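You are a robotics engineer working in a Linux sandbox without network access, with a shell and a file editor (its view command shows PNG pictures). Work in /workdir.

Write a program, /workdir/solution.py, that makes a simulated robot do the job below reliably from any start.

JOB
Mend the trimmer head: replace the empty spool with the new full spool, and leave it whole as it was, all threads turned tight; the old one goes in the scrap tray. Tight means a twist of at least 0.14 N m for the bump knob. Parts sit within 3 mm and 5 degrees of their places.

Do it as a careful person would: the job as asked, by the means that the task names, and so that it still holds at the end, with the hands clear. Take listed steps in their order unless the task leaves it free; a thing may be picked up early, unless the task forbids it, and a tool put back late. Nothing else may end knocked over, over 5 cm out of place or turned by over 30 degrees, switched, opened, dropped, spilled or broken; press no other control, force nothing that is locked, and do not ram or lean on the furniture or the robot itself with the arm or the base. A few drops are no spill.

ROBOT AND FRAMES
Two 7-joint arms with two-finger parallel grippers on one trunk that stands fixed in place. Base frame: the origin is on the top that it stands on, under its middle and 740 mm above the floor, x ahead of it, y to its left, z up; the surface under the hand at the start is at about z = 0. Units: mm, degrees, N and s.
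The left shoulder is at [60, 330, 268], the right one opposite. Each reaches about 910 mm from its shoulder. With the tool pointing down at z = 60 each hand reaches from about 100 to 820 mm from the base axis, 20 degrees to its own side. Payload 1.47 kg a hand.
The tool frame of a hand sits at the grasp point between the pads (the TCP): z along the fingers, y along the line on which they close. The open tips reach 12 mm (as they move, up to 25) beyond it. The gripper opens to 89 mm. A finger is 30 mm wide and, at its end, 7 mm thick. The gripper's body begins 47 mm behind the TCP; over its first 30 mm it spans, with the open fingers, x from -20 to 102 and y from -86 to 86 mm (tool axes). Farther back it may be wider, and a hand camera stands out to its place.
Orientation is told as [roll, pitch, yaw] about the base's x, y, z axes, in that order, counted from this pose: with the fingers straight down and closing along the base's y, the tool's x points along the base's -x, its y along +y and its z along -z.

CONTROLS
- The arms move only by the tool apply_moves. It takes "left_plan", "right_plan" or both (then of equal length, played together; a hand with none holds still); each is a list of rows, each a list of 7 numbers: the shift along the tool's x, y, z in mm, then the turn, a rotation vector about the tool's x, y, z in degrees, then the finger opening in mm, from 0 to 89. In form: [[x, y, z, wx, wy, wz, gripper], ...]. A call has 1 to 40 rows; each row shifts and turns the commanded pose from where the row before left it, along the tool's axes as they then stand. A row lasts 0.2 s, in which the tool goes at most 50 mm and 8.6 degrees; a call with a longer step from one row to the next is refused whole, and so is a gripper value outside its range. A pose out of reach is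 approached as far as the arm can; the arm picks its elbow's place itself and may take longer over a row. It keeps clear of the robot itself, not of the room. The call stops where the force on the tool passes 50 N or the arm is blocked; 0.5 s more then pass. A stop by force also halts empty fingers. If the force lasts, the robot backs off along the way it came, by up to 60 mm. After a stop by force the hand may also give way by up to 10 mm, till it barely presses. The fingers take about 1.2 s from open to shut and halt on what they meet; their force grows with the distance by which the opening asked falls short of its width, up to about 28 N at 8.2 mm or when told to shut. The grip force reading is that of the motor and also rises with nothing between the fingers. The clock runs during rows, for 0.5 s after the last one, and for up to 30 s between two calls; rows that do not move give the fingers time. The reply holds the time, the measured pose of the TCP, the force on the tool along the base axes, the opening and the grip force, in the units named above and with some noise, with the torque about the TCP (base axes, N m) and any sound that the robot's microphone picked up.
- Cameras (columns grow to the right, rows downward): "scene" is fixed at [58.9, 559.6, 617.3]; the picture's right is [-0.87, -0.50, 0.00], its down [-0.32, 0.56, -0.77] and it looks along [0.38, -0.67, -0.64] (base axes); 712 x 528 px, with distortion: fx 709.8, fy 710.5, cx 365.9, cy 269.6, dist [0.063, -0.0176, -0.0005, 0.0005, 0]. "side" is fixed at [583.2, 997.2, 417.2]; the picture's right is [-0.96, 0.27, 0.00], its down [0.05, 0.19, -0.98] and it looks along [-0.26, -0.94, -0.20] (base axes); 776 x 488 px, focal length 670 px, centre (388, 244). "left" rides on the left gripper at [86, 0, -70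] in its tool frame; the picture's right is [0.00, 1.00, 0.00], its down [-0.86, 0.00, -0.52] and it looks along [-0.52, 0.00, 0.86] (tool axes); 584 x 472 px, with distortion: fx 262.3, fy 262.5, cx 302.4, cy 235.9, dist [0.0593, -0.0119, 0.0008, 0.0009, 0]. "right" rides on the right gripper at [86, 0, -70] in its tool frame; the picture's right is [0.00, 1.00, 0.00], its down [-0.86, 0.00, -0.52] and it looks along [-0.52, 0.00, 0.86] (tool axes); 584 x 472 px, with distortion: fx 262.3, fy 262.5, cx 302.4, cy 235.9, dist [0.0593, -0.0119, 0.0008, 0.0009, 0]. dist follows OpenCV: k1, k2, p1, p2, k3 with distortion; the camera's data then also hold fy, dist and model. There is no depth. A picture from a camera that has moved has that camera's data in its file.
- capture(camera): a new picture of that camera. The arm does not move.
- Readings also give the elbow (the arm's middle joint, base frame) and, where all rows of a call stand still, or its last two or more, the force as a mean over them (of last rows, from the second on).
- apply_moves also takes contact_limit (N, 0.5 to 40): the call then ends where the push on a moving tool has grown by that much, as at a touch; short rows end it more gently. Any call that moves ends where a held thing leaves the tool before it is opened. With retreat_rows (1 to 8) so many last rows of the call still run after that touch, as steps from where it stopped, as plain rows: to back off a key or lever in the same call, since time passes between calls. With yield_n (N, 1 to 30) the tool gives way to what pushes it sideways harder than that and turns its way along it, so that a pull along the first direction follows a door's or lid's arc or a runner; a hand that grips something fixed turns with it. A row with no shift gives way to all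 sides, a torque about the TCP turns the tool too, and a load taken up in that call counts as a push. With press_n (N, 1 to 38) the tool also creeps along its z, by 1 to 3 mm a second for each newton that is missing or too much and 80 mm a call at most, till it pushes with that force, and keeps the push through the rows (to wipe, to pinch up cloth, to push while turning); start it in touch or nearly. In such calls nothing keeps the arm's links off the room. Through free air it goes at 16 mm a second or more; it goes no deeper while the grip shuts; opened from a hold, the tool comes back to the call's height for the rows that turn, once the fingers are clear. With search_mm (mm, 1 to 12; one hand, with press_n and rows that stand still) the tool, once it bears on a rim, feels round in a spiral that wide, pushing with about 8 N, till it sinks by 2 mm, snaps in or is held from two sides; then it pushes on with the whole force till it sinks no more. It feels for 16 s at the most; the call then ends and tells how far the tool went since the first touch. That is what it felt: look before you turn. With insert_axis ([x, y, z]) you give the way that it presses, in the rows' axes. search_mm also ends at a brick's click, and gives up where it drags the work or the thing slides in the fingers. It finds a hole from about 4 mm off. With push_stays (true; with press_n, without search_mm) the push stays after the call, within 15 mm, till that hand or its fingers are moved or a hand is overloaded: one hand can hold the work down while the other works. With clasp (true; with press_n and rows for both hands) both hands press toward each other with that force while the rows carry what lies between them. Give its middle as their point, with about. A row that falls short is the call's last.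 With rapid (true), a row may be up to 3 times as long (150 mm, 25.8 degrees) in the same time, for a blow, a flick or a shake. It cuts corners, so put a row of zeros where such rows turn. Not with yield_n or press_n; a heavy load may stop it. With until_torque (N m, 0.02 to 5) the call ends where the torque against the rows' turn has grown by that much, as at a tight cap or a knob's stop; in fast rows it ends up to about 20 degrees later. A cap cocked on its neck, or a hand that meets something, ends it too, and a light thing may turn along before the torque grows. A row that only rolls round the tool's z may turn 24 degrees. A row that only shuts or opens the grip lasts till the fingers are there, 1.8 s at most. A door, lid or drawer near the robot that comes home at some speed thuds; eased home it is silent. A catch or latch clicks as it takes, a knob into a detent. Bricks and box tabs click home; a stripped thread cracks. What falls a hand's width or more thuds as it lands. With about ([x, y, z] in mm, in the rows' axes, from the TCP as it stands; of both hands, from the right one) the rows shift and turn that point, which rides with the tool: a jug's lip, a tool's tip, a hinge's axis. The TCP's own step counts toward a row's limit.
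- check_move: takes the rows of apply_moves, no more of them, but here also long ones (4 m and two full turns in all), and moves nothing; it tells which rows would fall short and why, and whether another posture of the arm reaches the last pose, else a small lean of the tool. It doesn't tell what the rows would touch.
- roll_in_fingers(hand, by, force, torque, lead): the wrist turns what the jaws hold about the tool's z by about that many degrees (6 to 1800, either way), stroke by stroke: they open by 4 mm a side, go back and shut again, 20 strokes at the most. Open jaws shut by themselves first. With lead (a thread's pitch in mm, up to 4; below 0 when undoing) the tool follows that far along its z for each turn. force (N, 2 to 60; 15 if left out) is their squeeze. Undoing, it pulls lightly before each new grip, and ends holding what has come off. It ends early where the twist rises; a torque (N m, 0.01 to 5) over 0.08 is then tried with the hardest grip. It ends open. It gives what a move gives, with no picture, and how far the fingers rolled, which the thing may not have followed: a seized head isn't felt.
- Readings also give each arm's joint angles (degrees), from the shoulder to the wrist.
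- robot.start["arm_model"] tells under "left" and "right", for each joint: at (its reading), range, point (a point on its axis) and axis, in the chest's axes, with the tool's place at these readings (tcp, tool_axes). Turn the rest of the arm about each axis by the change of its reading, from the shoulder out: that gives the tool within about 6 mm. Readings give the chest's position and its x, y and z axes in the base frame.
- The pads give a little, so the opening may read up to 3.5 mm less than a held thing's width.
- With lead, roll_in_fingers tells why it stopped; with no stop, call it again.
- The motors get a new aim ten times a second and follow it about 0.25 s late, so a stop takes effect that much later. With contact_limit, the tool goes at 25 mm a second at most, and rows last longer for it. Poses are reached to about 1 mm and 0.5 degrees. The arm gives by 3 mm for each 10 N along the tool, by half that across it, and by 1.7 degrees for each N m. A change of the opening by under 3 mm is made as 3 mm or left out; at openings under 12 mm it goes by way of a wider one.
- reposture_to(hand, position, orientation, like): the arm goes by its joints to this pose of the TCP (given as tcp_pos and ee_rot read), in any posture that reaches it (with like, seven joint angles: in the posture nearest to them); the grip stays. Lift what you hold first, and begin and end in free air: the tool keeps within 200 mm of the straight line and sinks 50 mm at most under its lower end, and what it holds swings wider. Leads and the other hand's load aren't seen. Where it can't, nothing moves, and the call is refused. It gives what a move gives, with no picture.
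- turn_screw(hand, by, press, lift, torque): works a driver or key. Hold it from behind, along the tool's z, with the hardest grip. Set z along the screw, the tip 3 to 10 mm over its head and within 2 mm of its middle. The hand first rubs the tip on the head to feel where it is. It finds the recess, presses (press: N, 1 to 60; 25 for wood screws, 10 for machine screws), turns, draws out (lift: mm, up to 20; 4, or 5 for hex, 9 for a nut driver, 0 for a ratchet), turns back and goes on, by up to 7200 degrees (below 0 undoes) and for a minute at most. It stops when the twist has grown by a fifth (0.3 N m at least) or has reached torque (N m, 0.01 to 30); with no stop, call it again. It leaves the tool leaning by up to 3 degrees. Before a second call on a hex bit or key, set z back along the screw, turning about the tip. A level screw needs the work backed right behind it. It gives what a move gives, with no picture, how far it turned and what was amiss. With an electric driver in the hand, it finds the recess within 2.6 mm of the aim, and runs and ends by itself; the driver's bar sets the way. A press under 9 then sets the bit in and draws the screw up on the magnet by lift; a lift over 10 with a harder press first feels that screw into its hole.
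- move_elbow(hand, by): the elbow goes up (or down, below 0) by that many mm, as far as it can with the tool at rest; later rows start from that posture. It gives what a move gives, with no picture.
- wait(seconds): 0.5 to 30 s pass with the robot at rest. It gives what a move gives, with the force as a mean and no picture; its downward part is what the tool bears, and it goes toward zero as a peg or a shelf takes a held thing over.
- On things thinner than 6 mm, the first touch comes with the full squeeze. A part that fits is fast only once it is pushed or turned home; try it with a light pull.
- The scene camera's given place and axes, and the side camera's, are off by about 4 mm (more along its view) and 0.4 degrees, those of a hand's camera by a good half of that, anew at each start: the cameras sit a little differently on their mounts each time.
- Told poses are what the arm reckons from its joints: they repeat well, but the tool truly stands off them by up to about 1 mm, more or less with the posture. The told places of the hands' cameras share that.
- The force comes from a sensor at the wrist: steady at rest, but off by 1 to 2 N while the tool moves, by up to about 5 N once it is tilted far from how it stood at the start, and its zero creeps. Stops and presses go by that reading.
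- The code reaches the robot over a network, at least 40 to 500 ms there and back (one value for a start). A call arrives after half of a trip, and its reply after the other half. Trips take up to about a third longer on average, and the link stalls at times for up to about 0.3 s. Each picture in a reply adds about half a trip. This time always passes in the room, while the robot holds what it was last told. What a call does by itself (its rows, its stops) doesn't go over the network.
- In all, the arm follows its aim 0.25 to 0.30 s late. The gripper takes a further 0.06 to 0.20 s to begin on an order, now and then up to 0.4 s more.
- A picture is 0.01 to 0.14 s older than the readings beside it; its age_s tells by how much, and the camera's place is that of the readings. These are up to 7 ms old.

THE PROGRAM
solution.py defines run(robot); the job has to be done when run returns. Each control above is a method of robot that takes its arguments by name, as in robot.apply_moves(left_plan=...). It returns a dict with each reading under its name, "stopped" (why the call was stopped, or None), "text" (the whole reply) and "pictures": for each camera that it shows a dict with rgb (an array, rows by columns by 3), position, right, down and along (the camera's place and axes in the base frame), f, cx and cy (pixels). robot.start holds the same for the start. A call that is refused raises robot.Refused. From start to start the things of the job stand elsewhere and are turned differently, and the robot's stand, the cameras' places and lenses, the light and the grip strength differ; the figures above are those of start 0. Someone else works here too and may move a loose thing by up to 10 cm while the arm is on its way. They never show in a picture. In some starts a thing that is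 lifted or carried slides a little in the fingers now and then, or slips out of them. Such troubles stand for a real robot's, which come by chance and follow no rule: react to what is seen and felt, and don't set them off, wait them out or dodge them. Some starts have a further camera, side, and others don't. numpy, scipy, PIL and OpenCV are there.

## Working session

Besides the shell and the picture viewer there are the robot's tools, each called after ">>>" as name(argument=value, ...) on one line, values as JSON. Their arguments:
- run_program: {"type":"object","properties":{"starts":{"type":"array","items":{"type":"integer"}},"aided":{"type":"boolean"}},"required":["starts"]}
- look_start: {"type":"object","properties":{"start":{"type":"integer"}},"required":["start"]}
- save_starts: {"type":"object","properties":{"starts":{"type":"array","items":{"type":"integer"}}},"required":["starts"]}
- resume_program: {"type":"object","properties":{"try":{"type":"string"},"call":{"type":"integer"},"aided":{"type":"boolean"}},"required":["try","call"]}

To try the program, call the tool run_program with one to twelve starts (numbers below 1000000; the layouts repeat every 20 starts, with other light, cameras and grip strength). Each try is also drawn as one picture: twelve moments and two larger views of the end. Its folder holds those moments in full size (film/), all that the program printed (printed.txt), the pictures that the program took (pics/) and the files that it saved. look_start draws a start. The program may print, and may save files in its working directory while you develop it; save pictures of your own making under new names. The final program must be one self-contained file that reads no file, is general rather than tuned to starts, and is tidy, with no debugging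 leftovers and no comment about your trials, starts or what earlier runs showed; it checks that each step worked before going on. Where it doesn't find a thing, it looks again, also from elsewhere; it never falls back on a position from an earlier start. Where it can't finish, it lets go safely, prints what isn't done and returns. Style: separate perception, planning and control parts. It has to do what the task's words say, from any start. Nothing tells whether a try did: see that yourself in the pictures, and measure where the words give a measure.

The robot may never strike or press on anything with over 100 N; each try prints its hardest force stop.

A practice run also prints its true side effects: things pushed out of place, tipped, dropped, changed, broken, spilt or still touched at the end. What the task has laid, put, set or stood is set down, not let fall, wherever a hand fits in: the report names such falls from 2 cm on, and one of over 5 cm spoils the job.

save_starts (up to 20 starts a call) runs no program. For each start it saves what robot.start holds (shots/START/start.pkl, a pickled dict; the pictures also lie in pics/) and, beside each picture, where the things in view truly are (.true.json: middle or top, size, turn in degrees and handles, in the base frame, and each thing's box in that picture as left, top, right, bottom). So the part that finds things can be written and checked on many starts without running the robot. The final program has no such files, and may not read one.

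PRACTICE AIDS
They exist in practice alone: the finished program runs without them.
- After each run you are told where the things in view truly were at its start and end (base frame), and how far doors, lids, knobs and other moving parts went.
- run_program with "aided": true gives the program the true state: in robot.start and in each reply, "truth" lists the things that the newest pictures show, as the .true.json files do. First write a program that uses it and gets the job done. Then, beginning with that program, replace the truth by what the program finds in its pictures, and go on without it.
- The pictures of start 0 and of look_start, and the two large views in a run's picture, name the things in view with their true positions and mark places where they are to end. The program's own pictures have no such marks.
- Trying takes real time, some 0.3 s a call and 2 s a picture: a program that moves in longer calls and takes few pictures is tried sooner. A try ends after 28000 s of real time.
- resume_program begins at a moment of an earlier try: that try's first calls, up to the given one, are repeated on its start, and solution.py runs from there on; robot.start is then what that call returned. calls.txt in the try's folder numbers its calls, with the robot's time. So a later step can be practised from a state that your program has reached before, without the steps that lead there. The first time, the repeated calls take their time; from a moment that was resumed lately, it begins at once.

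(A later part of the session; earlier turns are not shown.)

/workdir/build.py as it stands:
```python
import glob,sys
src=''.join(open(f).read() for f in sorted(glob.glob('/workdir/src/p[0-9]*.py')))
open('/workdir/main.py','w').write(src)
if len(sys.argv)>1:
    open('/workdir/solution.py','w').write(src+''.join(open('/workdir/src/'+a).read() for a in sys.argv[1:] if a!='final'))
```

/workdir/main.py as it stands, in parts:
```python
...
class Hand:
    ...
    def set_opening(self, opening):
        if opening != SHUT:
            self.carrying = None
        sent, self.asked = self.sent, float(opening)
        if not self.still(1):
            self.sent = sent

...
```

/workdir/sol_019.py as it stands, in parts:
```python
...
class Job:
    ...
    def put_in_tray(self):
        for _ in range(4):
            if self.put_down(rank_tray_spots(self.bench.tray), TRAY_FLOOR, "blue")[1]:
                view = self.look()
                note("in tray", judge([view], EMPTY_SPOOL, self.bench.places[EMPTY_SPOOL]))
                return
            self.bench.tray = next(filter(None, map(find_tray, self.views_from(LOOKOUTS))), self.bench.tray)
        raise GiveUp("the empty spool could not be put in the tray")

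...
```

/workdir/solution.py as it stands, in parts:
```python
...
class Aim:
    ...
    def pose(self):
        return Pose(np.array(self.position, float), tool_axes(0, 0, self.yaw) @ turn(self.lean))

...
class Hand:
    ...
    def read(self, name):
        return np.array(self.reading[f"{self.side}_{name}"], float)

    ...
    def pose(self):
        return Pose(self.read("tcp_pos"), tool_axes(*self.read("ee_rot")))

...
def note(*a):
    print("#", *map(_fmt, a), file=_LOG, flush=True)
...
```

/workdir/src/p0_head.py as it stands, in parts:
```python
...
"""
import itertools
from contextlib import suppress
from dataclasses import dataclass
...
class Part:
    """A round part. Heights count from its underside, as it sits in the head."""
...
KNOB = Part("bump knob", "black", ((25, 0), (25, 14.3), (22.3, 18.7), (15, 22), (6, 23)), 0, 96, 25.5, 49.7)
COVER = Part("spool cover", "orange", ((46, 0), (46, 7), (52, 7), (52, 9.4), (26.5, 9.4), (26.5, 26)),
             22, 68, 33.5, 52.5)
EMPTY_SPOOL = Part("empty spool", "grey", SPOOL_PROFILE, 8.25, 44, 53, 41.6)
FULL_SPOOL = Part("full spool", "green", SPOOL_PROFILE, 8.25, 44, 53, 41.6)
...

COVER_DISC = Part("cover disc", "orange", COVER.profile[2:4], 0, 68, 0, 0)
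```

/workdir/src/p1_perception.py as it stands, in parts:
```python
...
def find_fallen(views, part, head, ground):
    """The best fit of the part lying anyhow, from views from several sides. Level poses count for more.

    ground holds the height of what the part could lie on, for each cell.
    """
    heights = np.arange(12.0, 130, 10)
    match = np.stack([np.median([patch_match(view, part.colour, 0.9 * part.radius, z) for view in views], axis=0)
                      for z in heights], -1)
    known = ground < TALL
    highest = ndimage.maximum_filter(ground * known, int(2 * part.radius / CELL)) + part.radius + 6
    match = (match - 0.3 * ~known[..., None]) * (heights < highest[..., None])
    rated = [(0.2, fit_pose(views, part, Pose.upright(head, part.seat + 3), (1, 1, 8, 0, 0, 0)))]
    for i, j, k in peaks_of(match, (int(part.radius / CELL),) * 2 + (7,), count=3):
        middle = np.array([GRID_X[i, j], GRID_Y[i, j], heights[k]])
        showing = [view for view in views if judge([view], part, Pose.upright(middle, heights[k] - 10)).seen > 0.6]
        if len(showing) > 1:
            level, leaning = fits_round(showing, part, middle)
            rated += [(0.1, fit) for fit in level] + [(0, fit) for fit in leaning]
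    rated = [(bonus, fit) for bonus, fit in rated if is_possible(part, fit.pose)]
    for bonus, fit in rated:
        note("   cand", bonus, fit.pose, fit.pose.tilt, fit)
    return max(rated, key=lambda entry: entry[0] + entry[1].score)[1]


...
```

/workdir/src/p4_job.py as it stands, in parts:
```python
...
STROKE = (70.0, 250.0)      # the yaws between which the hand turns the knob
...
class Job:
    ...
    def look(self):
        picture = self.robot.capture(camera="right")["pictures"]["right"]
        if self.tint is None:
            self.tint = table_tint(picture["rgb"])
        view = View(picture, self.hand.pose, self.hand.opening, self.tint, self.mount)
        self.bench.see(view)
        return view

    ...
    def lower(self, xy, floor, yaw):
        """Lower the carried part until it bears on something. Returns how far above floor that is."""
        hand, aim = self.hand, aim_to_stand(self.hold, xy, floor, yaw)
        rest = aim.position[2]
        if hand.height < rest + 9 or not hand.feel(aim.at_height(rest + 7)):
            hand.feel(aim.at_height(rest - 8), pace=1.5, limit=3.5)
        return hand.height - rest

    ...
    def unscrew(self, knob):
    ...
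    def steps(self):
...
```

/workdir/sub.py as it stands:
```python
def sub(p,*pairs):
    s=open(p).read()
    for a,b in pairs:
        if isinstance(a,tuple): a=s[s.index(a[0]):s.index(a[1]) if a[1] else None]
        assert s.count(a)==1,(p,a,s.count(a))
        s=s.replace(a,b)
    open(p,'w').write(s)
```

```bash
cd /workdir && cat src/p2_planning.py src/p3_hand.py
```

```text
# ======================================================================================
# Planning
# ======================================================================================

LEVELS = np.array([0, 12, 28, 34, 53, 75, 97, 121])
YAWS = np.arange(70, 251, 15)
EASY_YAW = 160.0
ASKEW = 6.0                 # angle from which a part counts as tilted, on the table or in the hand
SHOULDER_XY = np.array([60.0, -330.0])
NEAREST_REACH = 235.0       # the arm can't fold closer than this to its shoulder
ELBOW_BULK = 140.0          # room that the elbow needs beside its told point


class Bench:
    """What is known of the table: where it is bare, and where the things of the job stand."""

    def __init__(self):
        self.bare = np.zeros(GRID_X.shape, bool)
        self.head = None
        self.tray = None
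        self.places = {}

    def see(self, view):
        self.bare |= ndimage.binary_opening(view.from_above(view.masks["table"], 0) > 0.9, iterations=2)
        for xy, radius in ROBOT_FEET:
            self.block(xy, radius)

    def block(self, xy, radius):
        self.bare &= self.distance_to(xy) > radius

    @staticmethod
    def distance_to(xy):
        return np.hypot(GRID_X - xy[0], GRID_Y - xy[1])

    @property
    def right_edge(self):
        """Where the table ends on the right; a wall may stand there."""
        return float(GRID_Y[0][self.bare.sum(0) > 10].min())

    def heights(self, without=None):
        """A height for each cell, as if the part named by without were not there."""
        things = [(self.distance_to(self.head) - PLATE_HALF * 1.3, PLATE_TOP)]
        if self.tray:
            things.append((self.tray.outside_by(GRID_X, GRID_Y), TRAY_RIM))
        for part, pose in self.places.items():
            top = rim_points(part, pose)[:, 2].max()
            middle = pose.apply((0, 0, part.height / 2))
            things.append((self.distance_to(middle) - part.radius, 0 if part is without else top))
        heights = np.where(self.bare, 0, TALL)
        for outside, top in things:
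            heights[(outside < 16) & (heights == TALL)] = top
        things[0] = (self.distance_to(self.head) - HEAD_RADIUS, KNOB.seat)
        things.append((self.distance_to(self.head) - KNOB.radius, KNOB.seat + KNOB.height))
        for outside, top in things:
            heights[outside < 0] = np.maximum(heights[outside < 0], top)
        return heights


class Clearance:
    """Distances from points in the air to the nearest thing that reaches up to them."""

    def __init__(self, heights):
        self.distances = np.stack([ndimage.distance_transform_edt(heights <= level) * CELL for level in LEVELS])

    def at(self, points):
        points = np.asarray(points, float)
        level = np.clip(np.searchsorted(LEVELS, points[..., 2] - 2) - 1, 0, None)
        i = np.clip(np.round((points[..., 0] - GRID_X[0, 0]) / CELL).astype(int), 0, GRID_X.shape[0] - 1)
        j = np.clip(np.round((points[..., 1] - GRID_Y[0, 0]) / CELL).astype(int), 0, GRID_X.shape[1] - 1)
        return self.distances[level, i, j] * (points[..., 2] > -2)

    def of_hand(self, positions, axes, opening):
        """The least room round the hand, for one place of its grasp point or for many."""
        half = opening / 2
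        finger = ((15, half + 8, fingertip_reach(opening)), (17, half + 20, -5), (22, half + 42, -35))
        body = ((-22, 0, -47), (60, 25, -47), (102, 25, -47), (-60, 45, -105), (60, 45, -105))
        outline = [(sx * x, sy * y, z) for x, y, z in finger for sx in (-1, 1) for sy in (-1, 1)]
        outline += [(x, sy * y, z) for x, y, z in body for sy in (-1, 1)]
        return self.at(np.asarray(positions)[..., None, :] + np.array(outline) @ axes.T).min(-1)


def open_for(part):
    return part.width + 18


def crowding(room, wanted):
    return np.maximum(wanted - room, 0) ** 2


def rank_grips(bench, part, pose):
    """Aims for taking the part, roomiest first: along its axis, then askew, which reaches farther into corners."""
    clearance, axis = Clearance(bench.heights(without=part)), pose.axes[:, 2] if pose.tilt > ASKEW else UP

    def grips(*leans):
        aims = [Aim(pose.origin + axis * (part.grip + abs(lean) / 4), float(yaw),
                    turn_between(-UP, axis @ tool_axes(0, 0, yaw)) + (0, lean, 0)) for lean in leans for yaw in YAWS]
        return sorted(aims, key=lambda aim: 0.3 * abs(aim.yaw - EASY_YAW)
                      + crowding(clearance.of_hand(aim.position, aim.pose.axes, open_for(part)), 30))

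    return grips(0) + grips(20, -20)


def hold_after_grip(hand, pose):
    """The part's pose in the hand once the fingers have centred it between them."""
    inside = hand.inverse().then(pose)
    axis = inside.axes[:, 2] * (1, 0, 1)
    return Pose(inside.origin * (1, 0, 1), turn(turn_between(inside.axes[:, 2], axis)) @ inside.axes)


def rank_spots(bench, part, next_part=None, count=12):
    """Places on the bare table where the part can wait, each with a yaw for the hand, best first.

    The best place for next_part is kept free.
    """
    heights, opening = bench.heights(without=part), open_for(part)
    for xy, _ in rank_spots(bench, next_part, count=1) if next_part else ():
        heights[bench.distance_to(xy) < next_part.radius + 10] = next_part.height
    clearance = Clearance(heights)
    spots = np.stack([GRID_X[::4, ::4].ravel(), GRID_Y[::4, ::4].ravel()], -1)
    room = clearance.at(np.c_[spots, np.zeros(len(spots))]) - part.radius
    usable = (room > 8) & (spots[:, 0] > SHOULDER_XY[0]) & (np.linalg.norm(spots - SHOULDER_XY, axis=1) > NEAREST_REACH)
    spots, room = spots[usable], room[usable]
    positions = np.c_[spots, np.full(len(spots), part.grip)]
    by_yaw = np.stack([crowding(clearance.of_hand(positions, tool_axes(0, 0, yaw), opening), 35)
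                       + 0.3 * abs(yaw - EASY_YAW) for yaw in YAWS])
    cramped = (crowding(np.linalg.norm(spots - SHOULDER_XY, axis=1), 340) + crowding(np.linalg.norm(spots, axis=1), 200)
               + 10 * crowding(spots[:, 0], 140))
    cost = by_yaw.min(0) + 0.5 * crowding(room, 30) + 0.04 * cramped + np.linalg.norm(spots - bench.head, axis=1)
    chosen = []
    for index in np.argsort(cost):
        if len(chosen) < count and all(np.linalg.norm(spots[index] - xy) > 25 for xy, _ in chosen):
            chosen.append((spots[index], float(YAWS[by_yaw[:, index].argmin()])))
    return chosen


def rank_tray_spots(tray):
    """Places in the tray, each with a yaw for the hand: the middle, or farther out if the arm must fold."""
    outward = tray.xy - SHOULDER_XY
    distance = np.linalg.norm(outward)
    least = float(np.clip(NEAREST_REACH - distance, 0, 15))
    return [(tray.xy + outward / distance * shift, yaw) for shift in (least, 18) for yaw in (120.0, 90.0, 160.0)]


@dataclass(frozen=True)
class Aim:
    """A pose of the hand: pointing down with this yaw, then leant by a turn in its own axes."""
    position: np.ndarray
    yaw: float
    lean: np.ndarray = (0.0, 0.0, 0.0)

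    @property
    def pose(self):
        return Pose(np.array(self.position, float), tool_axes(0, 0, self.yaw) @ turn(self.lean))

    def at_height(self, z):
        return Aim(np.array([self.position[0], self.position[1], z], float), self.yaw, self.lean)

    def drawn_back(self, distance):
        return Aim(self.pose.apply((0, 0, -distance)), self.yaw, self.lean)

    def toward(self, other, share):
        start, end = (np.r_[aim.position, aim.yaw, aim.lean] for aim in (self, other))
        between = start + share * (end - start)
        return Aim(between[:3], between[3], between[4:])

    def path_through(self, goals, pace):
        """Aims from this one through the goals, at most pace mm and 8 degrees apart."""
        path = [self]
        for goal in goals:
            last = path[-1]
            angle = np.linalg.norm([goal.yaw - last.yaw, *np.subtract(goal.lean, last.lean)])
            count = int(np.ceil(max(np.linalg.norm(goal.position - last.position) / pace, angle / 8, 1)))
            path += [last.toward(goal, (step + 1) / count) for step in range(count)]
        return path


HOME = Aim(np.array([290.0, -180.0, 380.0]), 180.0)
HOME_JOINTS = np.array([-29.0, -52.0, 33.0, 123.0, 26.0, 103.0, -1.0])
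LEFT_PARKING = Aim(np.array([390.0, 490.0, 450.0]), 70.0)
LEFT_JOINTS = np.array([57.0, -37.0, -49.0, 95.0, -29.0, 109.0, -106.0])    # the shoulder's slim side faces the work


def aim_to_stand(hold, xy, floor, yaw):
    """The aim that makes a part, which has the pose hold in the hand, stand upright at this place."""
    lean = turn_between(hold.axes[:, 2], -UP)
    axes = tool_axes(0, 0, yaw) @ turn(lean)
    return Aim(np.array([xy[0], xy[1], floor]) - axes @ hold.origin, yaw, lean)


class ArmModel:
    """Foretells the joint angles and the elbow's place along a path of the hand."""

    def __init__(self, start, side):
        model = start["arm_model"][side]
        chest = Pose(np.array(start["chest position"], float), np.array(start["chest axes"], float).T)
        self.zero, self.limits = np.array(model["at"], float), np.array(model["range"], float)
        self.points, self.axes = chest.apply(model["point"]), np.array(model["axis"], float) @ chest.axes.T
        self.axes /= np.linalg.norm(self.axes, axis=1, keepdims=True)
        self.tool = chest.then(Pose(np.array(model["tcp"], float), np.array(model["tool_axes"], float).T))

    def forward(self, joints):
        """The tool's pose, its Jacobian in metres and radians, and the elbow's y."""
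        link = Pose(np.zeros(3), np.eye(3))
        points, axes = [], []
        for point, axis, angle in zip(self.points, self.axes, joints - self.zero):
            points.append(link.apply(point))
            axes.append(link.axes @ axis)
            rotation = turn(axis * angle)
            link = link.then(Pose(point - rotation @ point, rotation))
        tool = link.then(self.tool)
        return tool, np.vstack([np.cross(axes, tool.origin - points).T / 1000, np.transpose(axes)]), points[3][1]

    def follow(self, joints, path):
        """The joints at each aim of the path, changed as little as it takes."""
        postures = []
        for goal in (aim.pose for aim in path):
            for _ in range(2):
                tool, jacobian, _ = self.forward(joints)
                error = np.r_[(goal.origin - tool.origin) / 1000, cv2.Rodrigues(goal.axes @ tool.axes.T)[0].ravel()]
                joints = joints + np.degrees(np.linalg.pinv(jacobian) @ error)
            postures.append(joints)
        return np.array(postures)

    def home_posture(self, aim):
        """The joints at this aim when the arm comes straight from home; its elbow is then well inside."""
        return self.follow(HOME_JOINTS, HOME.path_through([aim], 30))[-1]

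    def outmost_elbow(self, joints, path):
        """The elbow's least y along the path, or minus infinity if a joint would leave its range."""
        postures = self.follow(joints, path)[1:]
        if np.any(postures < self.limits[:, 0] + 2) or np.any(postures > self.limits[:, 1] - 2):
            return -np.inf
        return min(self.forward(posture)[2] for posture in postures)


# ======================================================================================
# Control: the hand
# ======================================================================================

SHUT = 0.0
WIDE = 89.0
STILL = np.zeros(6)
LEG = 150.0                 # the longest way that the hand goes in one call


class GiveUp(Exception):
    """The job can't be finished."""


class Lost(Exception):
    """The part has slipped out of the fingers, or is not where it was put."""


class Hand:
    """One arm with its gripper."""

    def __init__(self, robot, side):
        self.robot, self.side, self.reading = robot, side, robot.start
        self.model = ArmModel(robot.start, side)
        self.asked = WIDE           # the opening last asked for
        self.sent = None            # the aim last sent to, while that is where the hand should be
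        self.carrying = None
        self.sounds = ""            # what was heard since the fingers last took a part
        self.elbow_limit = SHOULDER_XY[1]

    def read(self, name):
        return np.array(self.reading[f"{self.side}_{name}"], float)

    @property
    def pose(self):
        return Pose(self.read("tcp_pos"), tool_axes(*self.read("ee_rot")))

    @property
    def aim(self):
        """What the next rows count from: between the last aim and the measured pose, which trails it."""
        yaw = (self.read("ee_rot")[2] + 20) % 360 - 20
        lean = Rotation.from_matrix(tool_axes(0, 0, yaw).T @ self.pose.axes).as_rotvec(degrees=True)
        measured = Aim(self.pose.origin, yaw, lean)
        return self.sent.toward(measured, 0.35) if self.sent else measured

    @property
    def height(self):
        return float(self.read("tcp_pos")[2])

    @property
    def opening(self):
        return float(self.read("width"))

    @property
    def twist(self):
        return float(self.read("ft_torque")[2])

    def take_reply(self, reply):
        """Note the reply. Returns why the call was stopped, or an empty string."""
        self.reading = reply
        self.sounds += "".join(line for line in reply["text"].splitlines() if line.startswith("heard"))
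        stop = reply["stopped"] or ""
        if stop:
            self.sent = None
        if "blocked" in stop:
            raise GiveUp(f"the {self.side} arm met something")
        if self.carrying and ("left the tool" in stop or self.opening < self.carrying.width - 10):
            self.carrying = None
            raise Lost()
        return stop

    def run(self, rows, **options):
        """Play rows of six numbers with the opening as it was asked."""
        self.sent = None
        plan = [[*map(float, row), self.asked] for row in rows]
        for first in range(0, len(plan), 40):
            stop = self.take_reply(self.robot.apply_moves(**{f"{self.side}_plan": plan[first:first + 40]}, **options))
            if stop:
                return stop
        return ""

    def rows_through(self, aims, pace):
        path = self.aim.path_through(aims, pace)
        steps = (last.pose.inverse().then(aim.pose) for last, aim in zip(path, path[1:]))
        return [[*step.origin, *Rotation.from_matrix(step.axes).as_rotvec(degrees=True)] for step in steps]

    def elbow_room(self, *aims):
        """How far the elbow would stay from its limit on the way through the aims."""
        return self.model.outmost_elbow(self.read("joint angles"), self.aim.path_through(aims, 30)) - self.elbow_limit

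    def can_reach(self, *aims):
        """Whether the arm can pass through the aims, if need be with its elbow swung back."""
        if self.model.outmost_elbow(HOME_JOINTS, HOME.path_through(aims, 30)) < self.elbow_limit + 20:
            return False
        rows = [[*map(float, row), WIDE] for row in self.rows_through(aims, 150)]
        return len(rows) <= 40 and "fall short" not in self.robot.check_move(**{f"{self.side}_plan": rows})["text"]

    def reposture(self, aim, like):
        """Go by the joints to this aim, in the posture nearest to the given one."""
        orientation = Rotation.from_matrix(aim.pose.axes @ tool_axes(0, 0, 0).T).as_euler("xyz", degrees=True)
        self.sent = None
        self.take_reply(self.robot.reposture_to(hand=self.side, position=aim.position.tolist(),
                                                orientation=orientation.tolist(), like=like.tolist()))

    def swing_elbow(self, end):
        """Bring the joints toward this posture, in steps so small that the hand stays in place."""
        aim, start = self.aim, self.read("joint angles")
        with suppress(self.robot.Refused):
            for like in np.linspace(start, end, 2 + int(abs(end - start).max() / 20))[1:]:
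                self.reposture(aim, like)
                if abs(self.read("joint angles") - like).max() > 10:
                    break

    def go(self, aim, pace, **options):
        """Go straight toward the aim. Returns why that was stopped, or an empty string."""
        for _ in range(5):
            stop = self.run(self.rows_through([aim], pace), **options)
            if "left the tool" not in stop:     # that is also told of a thing that was only pressed on
                break
        if not stop and np.linalg.norm(self.pose.origin - aim.position) < 3:
            self.sent = aim
        return stop

    def move(self, aim, pace=40):
        """Go through free air."""
        if self.go(aim, pace) or np.linalg.norm(self.pose.origin - aim.position) > 25:
            raise GiveUp(f"the {self.side} hand did not get where it was sent")

    def cross(self, goal, further=(), pace=40):
        """Go far through free air, in a posture that then leaves room for the further aims.

        It goes in short legs, since the arm may throw its elbow out at the start of a long one. An elbow
        that has strayed toward the wall is swung back; while the mast hinders that, the hand doesn't turn.
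        """
        for _ in range(12):
            home = self.model.home_posture(self.aim)
            if abs(self.read("joint angles") - home).max() > 15 or self.elbow_room(goal, *further) < 45:
                self.swing_elbow(home)
            start, roomy = self.aim, self.elbow_room(goal, *further) > 10
            legs = 1 + int(np.linalg.norm(goal.position - start.position) / LEG)
            leg = start.toward(goal if roomy else Aim(goal.position, start.yaw, goal.lean), 1 / legs)
            if self.elbow_room(leg) < -10:
                break
            self.move(leg, pace=pace)
            if roomy and legs == 1:
                return
        raise GiveUp("there is no room for the elbow")

    def settle(self, aim):
        """Go to the aim as exactly as the arm can."""
        for _ in range(2):
            if np.linalg.norm((self.pose.origin - aim.position) * (1, 1, 0.3)) > 0.7:
                self.move(aim)

    def feel(self, aim, pace=5.0, limit=5.0):
        """Go slowly toward the aim. Returns whether a touch ended the move."""
        return bool(self.go(aim, pace, contact_limit=limit))

    def lifts(self, distance):
        """Raise what the fingers hold with care. Returns whether it came along that far."""
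        return not self.feel(self.aim.at_height(self.height + distance), pace=2, limit=20)

    def rise(self, z, pace=30):
        if self.height < z - 2:
            self.move(self.aim.at_height(z), pace=pace)

    def still(self, count=2, **options):
        return self.run([STILL] * count, **options)

    def set_opening(self, opening):
        if opening != SHUT:
            self.carrying = None
        sent, self.asked = self.sent, float(opening)
        if not self.still(1):
            self.sent = sent

    def roll(self, degrees, pace, lead=0.0, **options):
        """Turn about the tool's axis, clockwise from above for positive degrees."""
        count = int(np.ceil(abs(degrees) / pace))
        return self.run([[0, 0, lead * degrees / 360 / count, 0, 0, degrees / count]] * count, **options)
```

```bash
cd /workdir && cat src/p4_job.py; cat src/debug.py; cat sub.py
```

```text
# ======================================================================================
# Control: the job
# ======================================================================================

LOOKOUTS = (HOME, *(Aim(np.array(place, float), 180.0) for place in
                    ((320, 20, 360), (290, 170, 350), (240, -80, 330), (370, -200, 350))))
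TRAVEL = 180.0              # height of the grasp point at which a held part clears the head
ALOFT = 250.0               # height for a wider look
APPROACH = 35.0             # the last stretch of the way to a grip, which is gone by feel
STROKE = (70.0, 250.0)      # the yaws between which the hand turns the knob
KNOB_GRIP = 123.5           # the fingers hold the knob here and stay above the cover's collar
TIGHT = 0.32                # more than the thread's friction, so the knob is on its seat
HANGING = np.diag([-1.0, 1.0, -1.0])


class Job:
    def __init__(self, robot):
        self.robot = robot
        self.hand, self.left = Hand(robot, "right"), Hand(robot, "left")
        self.bench = Bench()
        self.tint, self.mount = None, np.zeros(6)
        self.fallen = set()         # parts that may lie anyhow near their last place
        self.hold = None            # pose of the carried part in the hand
        self.thread_turns = None    # how many turns took the knob off
        self.turned = dict.fromkeys((KNOB, COVER, EMPTY_SPOOL, FULL_SPOOL), 0.0)    # by the hand, about the vertical

    # ---- going and looking ----

    def over_head(self, z, yaw):
        return Aim(np.array([*self.bench.head, z]), yaw)

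    def travel(self, aim, *further):
        """Go up and across to above the aim, in a posture that leaves room for it and the further aims."""
        self.hand.rise(TRAVEL)
        self.hand.cross(aim.at_height(max(aim.position[2], TRAVEL)), (aim, *further), 30 if self.hand.carrying else 45)

    def first_in_reach(self, aims):
        """The first of the aims that the hand can come down to, or None."""
        hand = self.hand
        up = [hand.aim.at_height(TRAVEL)] if hand.height < TRAVEL - 25 else []
        return next((aim for aim in aims
                     if hand.can_reach(*up, aim.at_height(max(aim.position[2], TRAVEL)), aim)), None)

    def look(self):
        picture = self.robot.capture(camera="right")["pictures"]["right"]
        if self.tint is None:
            self.tint = table_tint(picture["rgb"])
        view = View(picture, self.hand.pose, self.hand.opening, self.tint, self.mount)
        self.bench.see(view)
        return view

    def views_from(self, lookouts):
        for lookout in lookouts:
            if self.first_in_reach([lookout]):
                self.travel(lookout)
                yield self.look()

    def survey(self):
        """Find the head, the tray and the full spool, from as many lookouts as it takes."""
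        self.left.move(LEFT_PARKING)
        self.left.swing_elbow(LEFT_JOINTS)
        self.hand.reposture(HOME, HOME_JOINTS)
        bench, sightings = self.bench, []
        for view in self.views_from(LOOKOUTS):
            fits = [fit for fit in find_upright(view, COVER_DISC, COVER.seat) if fit.fill > 0.55]
            for fit in fits:
                if bench.head is None and any(np.linalg.norm(fit.pose.xy - xy) < 10 for xy in sightings):
                    bench.head = fit.pose.xy
            sightings += [fit.pose.xy for fit in fits]
            bench.tray = find_tray(view) or bench.tray
            spool = self.spot(view, FULL_SPOOL)
            if spool:
                bench.places[FULL_SPOOL] = spool
            if bench.head is not None and bench.tray and FULL_SPOOL in bench.places:
                self.hand.elbow_limit = bench.right_edge + ELBOW_BULK
                return
        raise GiveUp("the head, the tray and the full spool were not all found")

    def measure_head(self):
        """Find the head's axis and correct the camera's mount, by looking from three sides."""
        views = list(self.views_from(self.over_head(TRAVEL, yaw) for yaw in (235, 160, STROKE[0])))
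        fit, self.mount = calibrate(views, self.bench.head)
        note("head", fit.pose, fit, self.mount)
        if fit.outline < 0.6:
            raise GiveUp("the head could not be measured")
        self.bench.head = fit.pose.xy

    def seen_height(self, view, part):
        """The height at which the view shows the part on the head's axis, or None."""
        fit = fit_pose([view], part, Pose.upright(self.bench.head, part.seat), (0, 0, 10, 0, 0, 0))
        note("seen", part.name, fit.pose, fit)
        return fit.pose.origin[2] if fit.fill > 0.6 and fit.outline > 0.3 else None

    def is_seated(self, part):
        """Whether a look from one side or another shows the part on its seat in the head."""
        views = self.views_from(self.over_head(TRAVEL, yaw) for yaw in (EASY_YAW, 100, 220))
        return any(abs((self.seen_height(view, part) or 0) - part.seat) < 3.5 for view in views)

    def spot(self, view, part):
        """The pose of the part if the view shows it standing on the table, else None."""
        fit = best_of(fit for fit in find_upright(view, part, 0) if fit.score > CERTAIN and fit.seen > 0.7)
        return fit and fit.pose

    def find_standing(self, part, near):
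        lookouts = (Aim(np.array([*near, TRAVEL]), EASY_YAW), *LOOKOUTS)
        return next(filter(None, (self.spot(view, part) for view in self.views_from(lookouts))), None)

    def find_lying(self, part, near):
        """Look from three sides, first round the given place and then round others."""
        for centre in (near, self.bench.head, *(lookout.position[:2] for lookout in LOOKOUTS)):
            views = list(self.views_from(Aim(np.array([*centre, ALOFT]), yaw) for yaw in (100, 160, 220)))
            if len(views) > 1:
                fit = find_fallen(views, part, self.bench.head, self.bench.heights(without=part))
                note("! fallen", part.name, fit.pose, fit.pose.tilt, fit)
                if fit.score > CERTAIN and fit.seen > 0.8:
                    return fit.pose
        return None

    def find(self, part):
        """Look for the part round its last place, and from elsewhere if it isn't there."""
        near = self.bench.places[part].xy
        for search in (self.find_standing, self.find_lying)[::-1 if part in self.fallen else 1]:
            pose = search(part, near)
            if pose:
                self.bench.places[part] = pose
                return pose
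        raise GiveUp(f"the {part.name} was not found")

    def check_hold(self):
        """See whether the carried part has slid in the fingers, and note how it sits now."""
        view, was = self.look(), self.hold
        self.hold = fit_held(view, self.hand.carrying, self.hold)
        note("hold", self.hand.carrying.name, self.hold, "was", was)
        return view

    # ---- taking and putting ----

    def take(self, part, pose, aim):
        """Go down round the part, grip it and lift it a little. Returns whether the fingers hold it."""
        hand = self.hand
        hand.settle(aim.drawn_back(APPROACH))
        if hand.feel(aim):
            return False
        hand.set_opening(SHUT)
        if abs(hand.opening - part.width) > 3.5:
            hand.set_opening(open_for(part))
            return False
        hand.carrying, hand.sounds = part, ""
        self.hold = hold_after_grip(hand.pose, pose)
        self.turned[part] -= aim.yaw
        self.bench.places.pop(part, None)
        self.fallen.discard(part)
        if not hand.lifts(12):
            hand.set_opening(open_for(part))
            raise GiveUp(f"the {part.name} is stuck")
        hand.rise(TRAVEL, pace=15)
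        return True

    def pick(self, part):
        """Take the part from wherever it is by now. A knob held askew can't be turned, so it is taken anew."""
        hand = self.hand
        hand.set_opening(open_for(part))
        for _ in range(5):
            pose = self.find(part)
            if pose.tilt > 50:
                raise GiveUp(f"the {part.name} has turned over")
            aim = self.first_in_reach(rank_grips(self.bench, part, pose))
            if aim is None:
                raise GiveUp(f"the {part.name} is out of reach")
            self.travel(aim)
            if hand.feel(aim.drawn_back(APPROACH)):
                continue
            fit = fit_pose([self.look()], part, pose, (8, 8, 0, 0, 0, 0))
            if fit.score < 0.4:
                continue
            if not self.take(part, fit.pose, Aim(aim.position + fit.pose.origin - pose.origin, aim.yaw, aim.lean)):
                self.fallen.add(part)
            elif part is KNOB and self.hold.tilt < 180 - ASKEW:
                self.set_aside(part)
            else:
                return
        raise GiveUp(f"the {part.name} could not be picked up")

    def lift_off(self, part):
        """Take the cover or the spool off the head."""
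        aim = self.over_head(part.seat + part.grip, EASY_YAW)
        self.hand.set_opening(open_for(part))
        for _ in range(3):
            self.travel(aim)
            self.hand.move(aim.drawn_back(APPROACH))
            if self.take(part, Pose.upright(self.bench.head, part.seat), aim):
                return
        raise GiveUp(f"the {part.name} could not be gripped in the head")

    def bring(self, part, take, put):
        """Take the part and put it. If it slips out or ends amiss, pick it up where it is and go on."""
        for _ in range(5):
            try:
                take(part)
                return put(part)
            except Lost:
                note("! lost", part.name, self.hand.pose)
                self.bench.places[part] = Pose.upright(self.hand.pose.xy, 0)
                self.fallen.add(part)
                self.turned[part] += self.hand.aim.yaw
                take = self.pick
        raise GiveUp(f"the {part.name} could not be brought to its place")

    def lower(self, xy, floor, yaw):
        """Lower the carried part until it bears on something. Returns how far above floor that is."""
        hand, aim = self.hand, aim_to_stand(self.hold, xy, floor, yaw)
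        rest = aim.position[2]
        if hand.height < rest + 9 or not hand.feel(aim.at_height(rest + 7)):
            hand.feel(aim.at_height(rest - 8), pace=1.5, limit=3.5)
        return hand.height - rest

    def let_go(self):
        """Open the fingers and rise clear of the part."""
        self.turned[self.hand.carrying] += self.hand.aim.yaw
        self.hand.set_opening(open_for(self.hand.carrying))
        self.hand.rise(TRAVEL)

    def shows_bare(self, view, xy):
        """Whether the view shows nothing but table where the carried part is to stand."""
        part = self.hand.carrying
        shown = view.unhidden * (1 - cv2.dilate(view.silhouette(part, view.hand.then(self.hold)), np.ones((15, 15))))
        needed = (self.bench.distance_to(xy) < part.radius + 5) & (view.from_above(shown, 0) > 0.9)
        other = np.sum(needed & (view.from_above(view.masks["table"], 0) < 0.5))
        note("free", needed.sum(), other)
        return other < 8 + 0.1 * needed.sum()

    def put_down(self, spots, floor, is_ready):
        """Stand the carried part on the first spot in reach. Returns that spot, and whether it stands."""
        part = self.hand.carrying
        aim = self.first_in_reach(aim_to_stand(self.hold, xy, floor, yaw) for xy, yaw in spots)
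        if aim is None:
            raise GiveUp(f"there is no place in reach for the {part.name}")
        xy = aim.pose.then(self.hold).xy
        self.travel(aim)
        if not is_ready(self.check_hold(), xy) or self.lower(xy, floor, aim.yaw) > 7:
            return xy, False
        self.let_go()
        self.bench.places[part] = Pose.upright(xy, floor)
        return xy, True

    def set_aside(self, part):
        """Stand the carried part on a bare spot of the table."""
        for _ in range(4):
            spots = rank_spots(self.bench, part, next_part=COVER if part is KNOB else None)
            xy, stands = self.put_down(spots, 0, self.shows_bare)
            if stands:
                self.find(part)
                return
            self.bench.block(xy, part.radius)
        raise GiveUp(f"there is no place to put the {part.name}")

    def put_in_tray(self, part):
        bench = self.bench
        for _ in range(4):
            if self.put_down(rank_tray_spots(bench.tray), TRAY_FLOOR, lambda view, xy: bench.tray.shows_in(view))[1]:
                fit = fit_pose([self.look()], part, bench.places[part], (5, 5, 0, 0, 0, 0))
                note("in tray", fit.pose, fit)
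                if fit.fill < 0.6:
                    raise Lost()
                return
            bench.tray = next(filter(None, map(find_tray, self.views_from(LOOKOUTS))), bench.tray)
        raise GiveUp("the empty spool could not be put in the tray")

    def slide_down(self, rest, yaw):
        """Lower the carried part over the stud, easing it past what it catches on. Returns whether it got to rest."""
        hand, xy = self.hand, self.bench.head
        for _ in range(5):
            above = self.lower(xy, rest, yaw)
            note("above", above)
            if above < 3.5:
                return True
            before = hand.height
            hand.still(3, press_n=5)
            if hand.height > before - 2:
                hand.still(3, press_n=7, search_mm=6)
            if hand.height > before - 1.5:
                break
            xy = hand.pose.then(self.hold).xy
        return False

    def put_on_head(self, rest, yaw, *further):
        """Bring the carried part down the head's axis until its underside is at the height rest, or it is caught."""
        hand, part = self.hand, self.hand.carrying
        for _ in range(3):
            self.travel(aim_to_stand(self.hold, self.bench.head, rest, yaw), *further)
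            self.check_hold()
            entry = aim_to_stand(self.hold, self.bench.head, STUD_TOP + 6, yaw)
            hand.move(entry, pace=20)
            hand.settle(entry)
            if self.slide_down(rest, yaw) or not hand.lifts(12):
                return
        raise GiveUp(f"the {part.name} doesn't go on")

    # ---- the cover's snap and the knob's thread ----

    def snap_cover(self, yaw):
        """Press on the cover's disc with both fingertips. Returns whether it has snapped in."""
        hand, opening = self.hand, 70.0
        seated = COVER.seat + COVER_DISC.height + fingertip_reach(opening)
        hand.set_opening(opening)
        for force in (20, 23, 26):
            hand.settle(self.over_head(seated + 5, yaw))
            hand.feel(self.over_head(seated - 4, yaw), pace=1.5, limit=3)
            note("cover touch", hand.height - seated)
            if force > 20 and hand.height < seated + 1.2:
                return True
            hand.still(8, press_n=force)
            hand.move(self.over_head(seated + 9, yaw), pace=4)
            if "snap" in hand.sounds:
                return True
        return False

    def regrip_knob(self, yaw, z):
        """Let go of the knob, turn the hand back to this yaw and grip it again."""
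        hand = self.hand
        hand.set_opening(KNOB.width + 13)
        if abs(hand.aim.yaw - yaw) > 8:
            hand.roll(hand.aim.yaw - yaw, pace=23)
        hand.move(self.over_head(z, yaw))
        hand.set_opening(SHUT)
        if abs(hand.opening - KNOB.width) > 3.5:
            hand.set_opening(open_for(KNOB))
            raise Lost()

    def knob_holds(self, lift):
        """Pull lightly on the gripped knob. Returns whether the thread keeps it from rising that far."""
        hand, before = self.hand, self.hand.aim
        held = hand.feel(before.at_height(hand.height + lift), pace=0.7, limit=3)
        note("pull", held, hand.height - before.position[2])
        if held:
            hand.move(before)
        return held

    def unscrew(self, knob):
        hand, (first, last) = self.hand, STROKE
        hand.set_opening(KNOB.width + 13)
        self.travel(self.over_head(KNOB_GRIP, first), self.over_head(KNOB_GRIP, last))
        if hand.feel(self.over_head(KNOB_GRIP, first)):
            raise GiveUp("something is in the way of the knob")
        for stroke in range(1, 25):
            self.regrip_knob(first, KNOB_GRIP)
            hand.roll(first - last, pace=12 if stroke == 1 else 20, lead=THREAD_PITCH)
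            turns, grip_height = stroke * (last - first) / 360, hand.height - THREAD_START
            if turns >= 4 and not self.knob_holds(lift=12):
                self.thread_turns = self.thread_turns or turns
                hand.carrying = KNOB
                self.hold = Pose(np.array([0, 0, grip_height]), HANGING)
                hand.rise(TRAVEL, pace=15)
                return
        raise GiveUp("the knob doesn't come off")

    def twist_home(self, zero):
        """Turn the knob on degree by degree. Returns whether the twist has reached TIGHT."""
        hand = self.hand
        for _ in range(45):
            if hand.aim.yaw < STROKE[0] - 10:
                self.regrip_knob(EASY_YAW, KNOB_GRIP)
            hand.roll(1, pace=1)
            if hand.twist - zero >= TIGHT:
                note("twist", hand.twist - zero, hand.aim.yaw)
                return True
        return False

    def screw_knob(self):
        """Screw on the knob that the hand holds on the stud. Returns whether it got tight."""
        hand, (last, first) = self.hand, STROKE
        hand.carrying = None
        zero, turns, threaded, tight = hand.twist, 0.0, False, False
        for _ in range(24):
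            start = hand.aim.yaw
            push = {} if threaded else {"press_n": 4}
            nearly_home = turns > (self.thread_turns or 0) - 1.6
            stop = hand.roll(start - last, 7 if nearly_home else 14, THREAD_PITCH, until_torque=0.1, **push)
            turns += (start - hand.aim.yaw) / 360
            tight = bool(stop) and self.twist_home(zero)
            if tight:
                break
            if not threaded and turns > 0.9:
                threaded = self.knob_holds(lift=4)
            self.regrip_knob(first, KNOB_GRIP if threaded else THREAD_START + KNOB.grip)
        note("turns", turns, self.thread_turns)
        hand.set_opening(KNOB.width + 13)
        return tight

    def seat_spool(self, part):
        self.put_on_head(part.seat, EASY_YAW)
        self.let_go()
        if not self.is_seated(part):
            raise Lost()

    def seat_cover(self, part):
        yaw = float(np.clip(-self.turned[part], *STROKE))
        self.put_on_head(part.seat + 1.5, yaw)
        if not (self.snap_cover(yaw) and self.is_seated(part)):
            raise Lost()

    def seat_knob(self, part):
        """Screw the knob down to its seat. If it jams higher up or doesn't catch, start it anew."""
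        stroke = [self.over_head(z, yaw) for z, yaw in ((TRAVEL, STROKE[1]), (KNOB_GRIP, STROKE[0] - 10))]
        for _ in range(3):
            self.put_on_head(THREAD_START, STROKE[1], *stroke)
            if self.screw_knob() and self.is_seated(part):
                return
            self.unscrew(part)
        raise GiveUp("the knob doesn't get tight on its seat")

    # ---- the steps ----

    def steps(self):
        return [("find the things", self.survey),
                ("measure the head", self.measure_head),
                ("take off the knob", partial(self.bring, KNOB, self.unscrew, self.set_aside)),
                ("take off the cover", partial(self.bring, COVER, self.lift_off, self.set_aside)),
                ("scrap the empty spool", partial(self.bring, EMPTY_SPOOL, self.lift_off, self.put_in_tray)),
                ("put in the full spool", partial(self.bring, FULL_SPOOL, self.pick, self.seat_spool)),
                ("snap on the cover", partial(self.bring, COVER, self.pick, self.seat_cover)),
                ("screw the knob tight", partial(self.bring, KNOB, self.pick, self.seat_knob))]

    def withdraw(self):
        """Set down what the fingers still hold, open them and take the hand up."""
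        hand, troubles = self.hand, (GiveUp, Lost, self.robot.Refused)
        with suppress(*troubles):
            if hand.carrying:
                self.set_aside(hand.carrying)
        with suppress(*troubles):
            if hand.carrying:
                hand.feel(hand.aim.at_height(hand.carrying.grip - 8), pace=2)
        with suppress(*troubles):
            hand.set_opening(min(hand.opening + 18, WIDE))
            hand.rise(TRAVEL)
            hand.cross(hand.aim.at_height(330))


def run(robot):
    job = Job(robot)
    to_do = job.steps()
    try:
        while to_do:
            note("STEP", to_do[0][0])
            to_do[0][1]()
            del to_do[0]
        print("The spool is changed and the knob is tight.")
    except (GiveUp, robot.Refused) as trouble:
        print(f"Stopped: {trouble}. Not done: {'; '.join(name for name, _ in to_do)}.")
    job.withdraw()


# ---- development logging ----
_LOG = open("log.txt", "w")
def _fmt(a):
    if isinstance(a, Pose): return f"{np.round(a.origin, 1)} ax{np.round(np.degrees(np.arcsin(a.axes[:2, 2])), 1)}"
    if isinstance(a, Fit): return f"o{a.outline:.2f} f{a.fill:.2f} s{a.seen:.2f}"
    if isinstance(a, (float, np.floating)): return f"{a:.2f}"
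    if isinstance(a, np.ndarray): return str(np.round(a, 2))
    return str(a)
def note(*a):
    print("#", *map(_fmt, a), file=_LOG, flush=True)
class _Spy:
    def __init__(s, robot):
        s.r = robot; s.start = robot.start; s.Refused = robot.Refused; s.n = 0; s.last = robot.start; s.shots = []
    def __getattr__(s, name):
        def call(**k):
            s.n += 1
            r = getattr(s.r, name)(**k)
            opts = {a: b for a, b in k.items() if not a.endswith("_plan") and a not in ("hand", "camera", "like", "orientation", "position")}
            if name == "capture":
                import pickle
                T = {t["name"]: t for t in r.get("truth", []) if "centre" in t}
                pic = r["pictures"][k["camera"]]
                s.shots.append(dict(n=s.n, cam={a: b for a, b in pic.items() if a != "rgb"}, truth=T, pos=s.last["right_tcp_pos"], rot=s.last["right_ee_rot"], w=s.last["right_width"]))
                pickle.dump(s.shots, open("shots.pkl", "wb"))
                line = f"pic{len(s.shots)} " + " ".join(f"{a.split()[0]}{[int(v) for v in T[a]['centre']]}t{T[a]['tilt']}y{T[a]['yaw']:.0f}" for a in ("bump knob", "spool cover", "empty spool", "full spool", "scrap tray") if a in T)
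            elif name == "check_move":
                line = r["text"][:160].replace("\n", " ")
            else:
                s.last = r; h = "left" if "left_plan" in k or k.get("hand") == "left" else "right"
                extra = [l[:230] for l in r["text"].split("\n") if not l.startswith(("left_", "right_", "chest", "clock", "head pan", "left joints", "right joints"))]
                line = f"t{r['clock']} r{len(k.get(h + '_plan', []))} {r[h + '_tcp_pos']} {r[h + '_ee_rot']} F{r[h + '_force']} Tz{r[h + '_ft_torque'][2]} w{r[h + '_width']} ey{r[h + '_elbow'][1]:.0f} q{[round(a) for a in r[h + '_joint angles']]} {opts or ''} {extra or ''}"
            print(s.n, name[:5], line, file=_LOG, flush=True)
            return r
        return call
_run = run
def run(robot):
    _run(_Spy(robot))
def sub(p,*pairs):
    s=open(p).read()
    for a,b in pairs:
        if isinstance(a,tuple): a=s[s.index(a[0]):s.index(a[1]) if a[1] else None]
        assert s.count(a)==1,(p,a,s.count(a))
        s=s.replace(a,b)
    open(p,'w').write(s)
```

```bash
cd /workdir && cp -r src src_039 && cp solution.py sol_039_debug.py && python3 - <<'EOF'
import re
from sub import sub
sub('src/p1_perception.py',
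 ('''    for bonus, fit in rated:
        note("   cand", bonus, fit.pose, fit.pose.tilt, fit)
''',''))
sub('src/p4_job.py',
 ('view, was = self.look(), self.hold','view = self.look()'),
 ('''            above = self.lower(xy, rest, yaw)
            note("above", above)
            if above < 3.5:
''','''            if self.lower(xy, rest, yaw) < 3.5:
'''),
 ('''    to_do = job.steps()
    try:
        while to_do:
            note("STEP", to_do[0][0])
            to_do[0][1]()
            del to_do[0]
''','''    steps = job.steps()
    to_do = list(steps)
    try:
        for name, step in steps.items():
            step()
            to_do.remove(name)
'''),
 ('''{'; '.join(name for name, _ in to_do)}''','''{'; '.join(to_do)}'''),
 (('        return [("find the things"','    def withdraw'),'''        return {"find the things": self.survey,
                "measure the head": self.measure_head,
                "take off the knob": partial(self.bring, KNOB, self.unscrew, self.set_aside),
                "take off the cover": partial(self.bring, COVER, self.lift_off, self.set_aside),
                "scrap the empty spool": partial(self.bring, EMPTY_SPOOL, self.lift_off, self.put_in_tray),
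                "put in the full spool": partial(self.bring, FULL_SPOOL, self.pick, self.seat_spool),
                "snap on the cover": partial(self.bring, COVER, self.pick, self.seat_cover),
                "screw the knob tight": partial(self.bring, KNOB, self.pick, self.seat_knob)}

'''))
for p in ('src/p1_perception.py','src/p4_job.py'):
    s=open(p).read()
    s=re.sub(r'^ *note\(.*\n','',s,flags=re.M)
    open(p,'w').write(s)
sub('src/p0_head.py',
 ('''

COVER_DISC = Part("cover disc", "orange", COVER.profile[2:4], 0, 68, 0, 0)
''','''

'''),
 ('''EMPTY_SPOOL = Part(''','''COVER_DISC = Part("cover disc", "orange", COVER.profile[2:4], 0, COVER.seat, 0, 0)      # its flat, wide ring alone
EMPTY_SPOOL = Part('''))
EOF
for f in src/p[0-4]*; do echo $f; tail -c 30 $f | od -c | tail -3; done; grep -n "note" src/p[0-4]*; awk 'length>120{print FILENAME": "FNR}' src/p[0-4]*
```

```text
src/p0_head.py
0000000   @       s   e   l   f   .   o   r   i   g   i   n   ,       s
0000020   e   l   f   .   a   x   e   s   .   T   )  \n  \n  \n
0000036
src/p1_perception.py
0000000   d   d   l   e   )   ,       y   a   w   )  \n                
0000020   r   e   t   u   r   n       N   o   n   e  \n  \n  \n
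0000036
src/p2_planning.py
0000000   2   ]       f   o   r       p   o   s   t   u   r   e       i
0000020   n       p   o   s   t   u   r   e   s   )  \n  \n  \n
0000036
src/p3_hand.py
0000000   c   o   u   n   t   ]   ]       *       c   o   u   n   t   ,
0000020       *   *   o   p   t   i   o   n   s   )  \n  \n  \n
0000036
src/p4_job.py
0000000   t   o   _   d   o   )   }   .   "   )  \n                   j
0000020   o   b   .   w   i   t   h   d   r   a   w   (   )  \n
0000036
src/p4_job.py:127:        """See whether the carried part has slid in the fingers, and note how it sits now."""
```

```bash
cd /workdir && python3 build.py final && cat > lint.py <<'EOF'
import ast,builtins,collections,symtable
src=open('solution.py').read()
tree=ast.parse(src)
loads=collections.Counter()
for n in ast.walk(tree):
    if isinstance(n,ast.Name) and isinstance(n.ctx,ast.Load): loads[n.id]+=1
    if isinstance(n,ast.Attribute) and isinstance(n.ctx,ast.Load): loads[n.attr]+=1
top=symtable.symtable(src,'s','exec')
glob={s.get_name() for s in top.get_symbols() if s.is_assigned() or s.is_imported() or s.is_namespace()}
print('unused globals',[g for g in glob if not loads[g]])
for n in ast.walk(tree):
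    if isinstance(n,ast.FunctionDef):
        if not loads[n.name] and not n.name.startswith('__'): print('unused def',n.name)
        l={m.id for m in ast.walk(n) if isinstance(m,ast.Name) and isinstance(m.ctx,ast.Load)}
        st={m.id for m in ast.walk(n) if isinstance(m,ast.Name) and isinstance(m.ctx,ast.Store)}|{a.arg for a in n.args.args}
        u=st-l-{'_','self'}
        if u: print('unused in',n.name,u)
    if isinstance(n,ast.Attribute) and isinstance(n.ctx,ast.Store) and not loads[n.attr]: print('attr unused',n.attr)
def walk(t):
    for s in t.get_symbols():
        if s.is_global() and s.is_referenced() and s.get_name() not in glob and not hasattr(builtins,s.get_name()): print('undefined',s.get_name(),'in',t.get_name())
    for c in t.get_children(): walk(c)
walk(top)
print(len(src.splitlines()),'lines')
EOF
python3 lint.py; python3 -c "import solution"; grep -n "open(\|print(\|pickle\|truth" solution.py
```

```text
unused globals ['itertools']
unused in unscrew {'knob'}
1357 lines
1354:        print("The spool is changed and the knob is tight.")
1356:        print(f"Stopped: {trouble}. Not done: {'; '.join(to_do)}.")
```

```bash
cd /workdir && python3 - <<'EOF'
from sub import sub
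sub('src/p0_head.py',('import itertools\n',''))
sub('src/p4_job.py',
('''    def unscrew(self, knob):
        hand, (first, last) = self.hand, STROKE
        hand.set_opening(KNOB.width + 13)
''','''    def unscrew(self, knob):
        """Undo the knob stroke by stroke until a light pull takes it along, and lift it."""
        hand, (first, last) = self.hand, STROKE
        hand.set_opening(knob.width + 13)
'''),
('''                hand.carrying = KNOB
''','''                hand.carrying = knob
'''))
EOF
python3 build.py final && python3 lint.py && python3 -c "import solution"
```

```text
unused globals []
1357 lines
```

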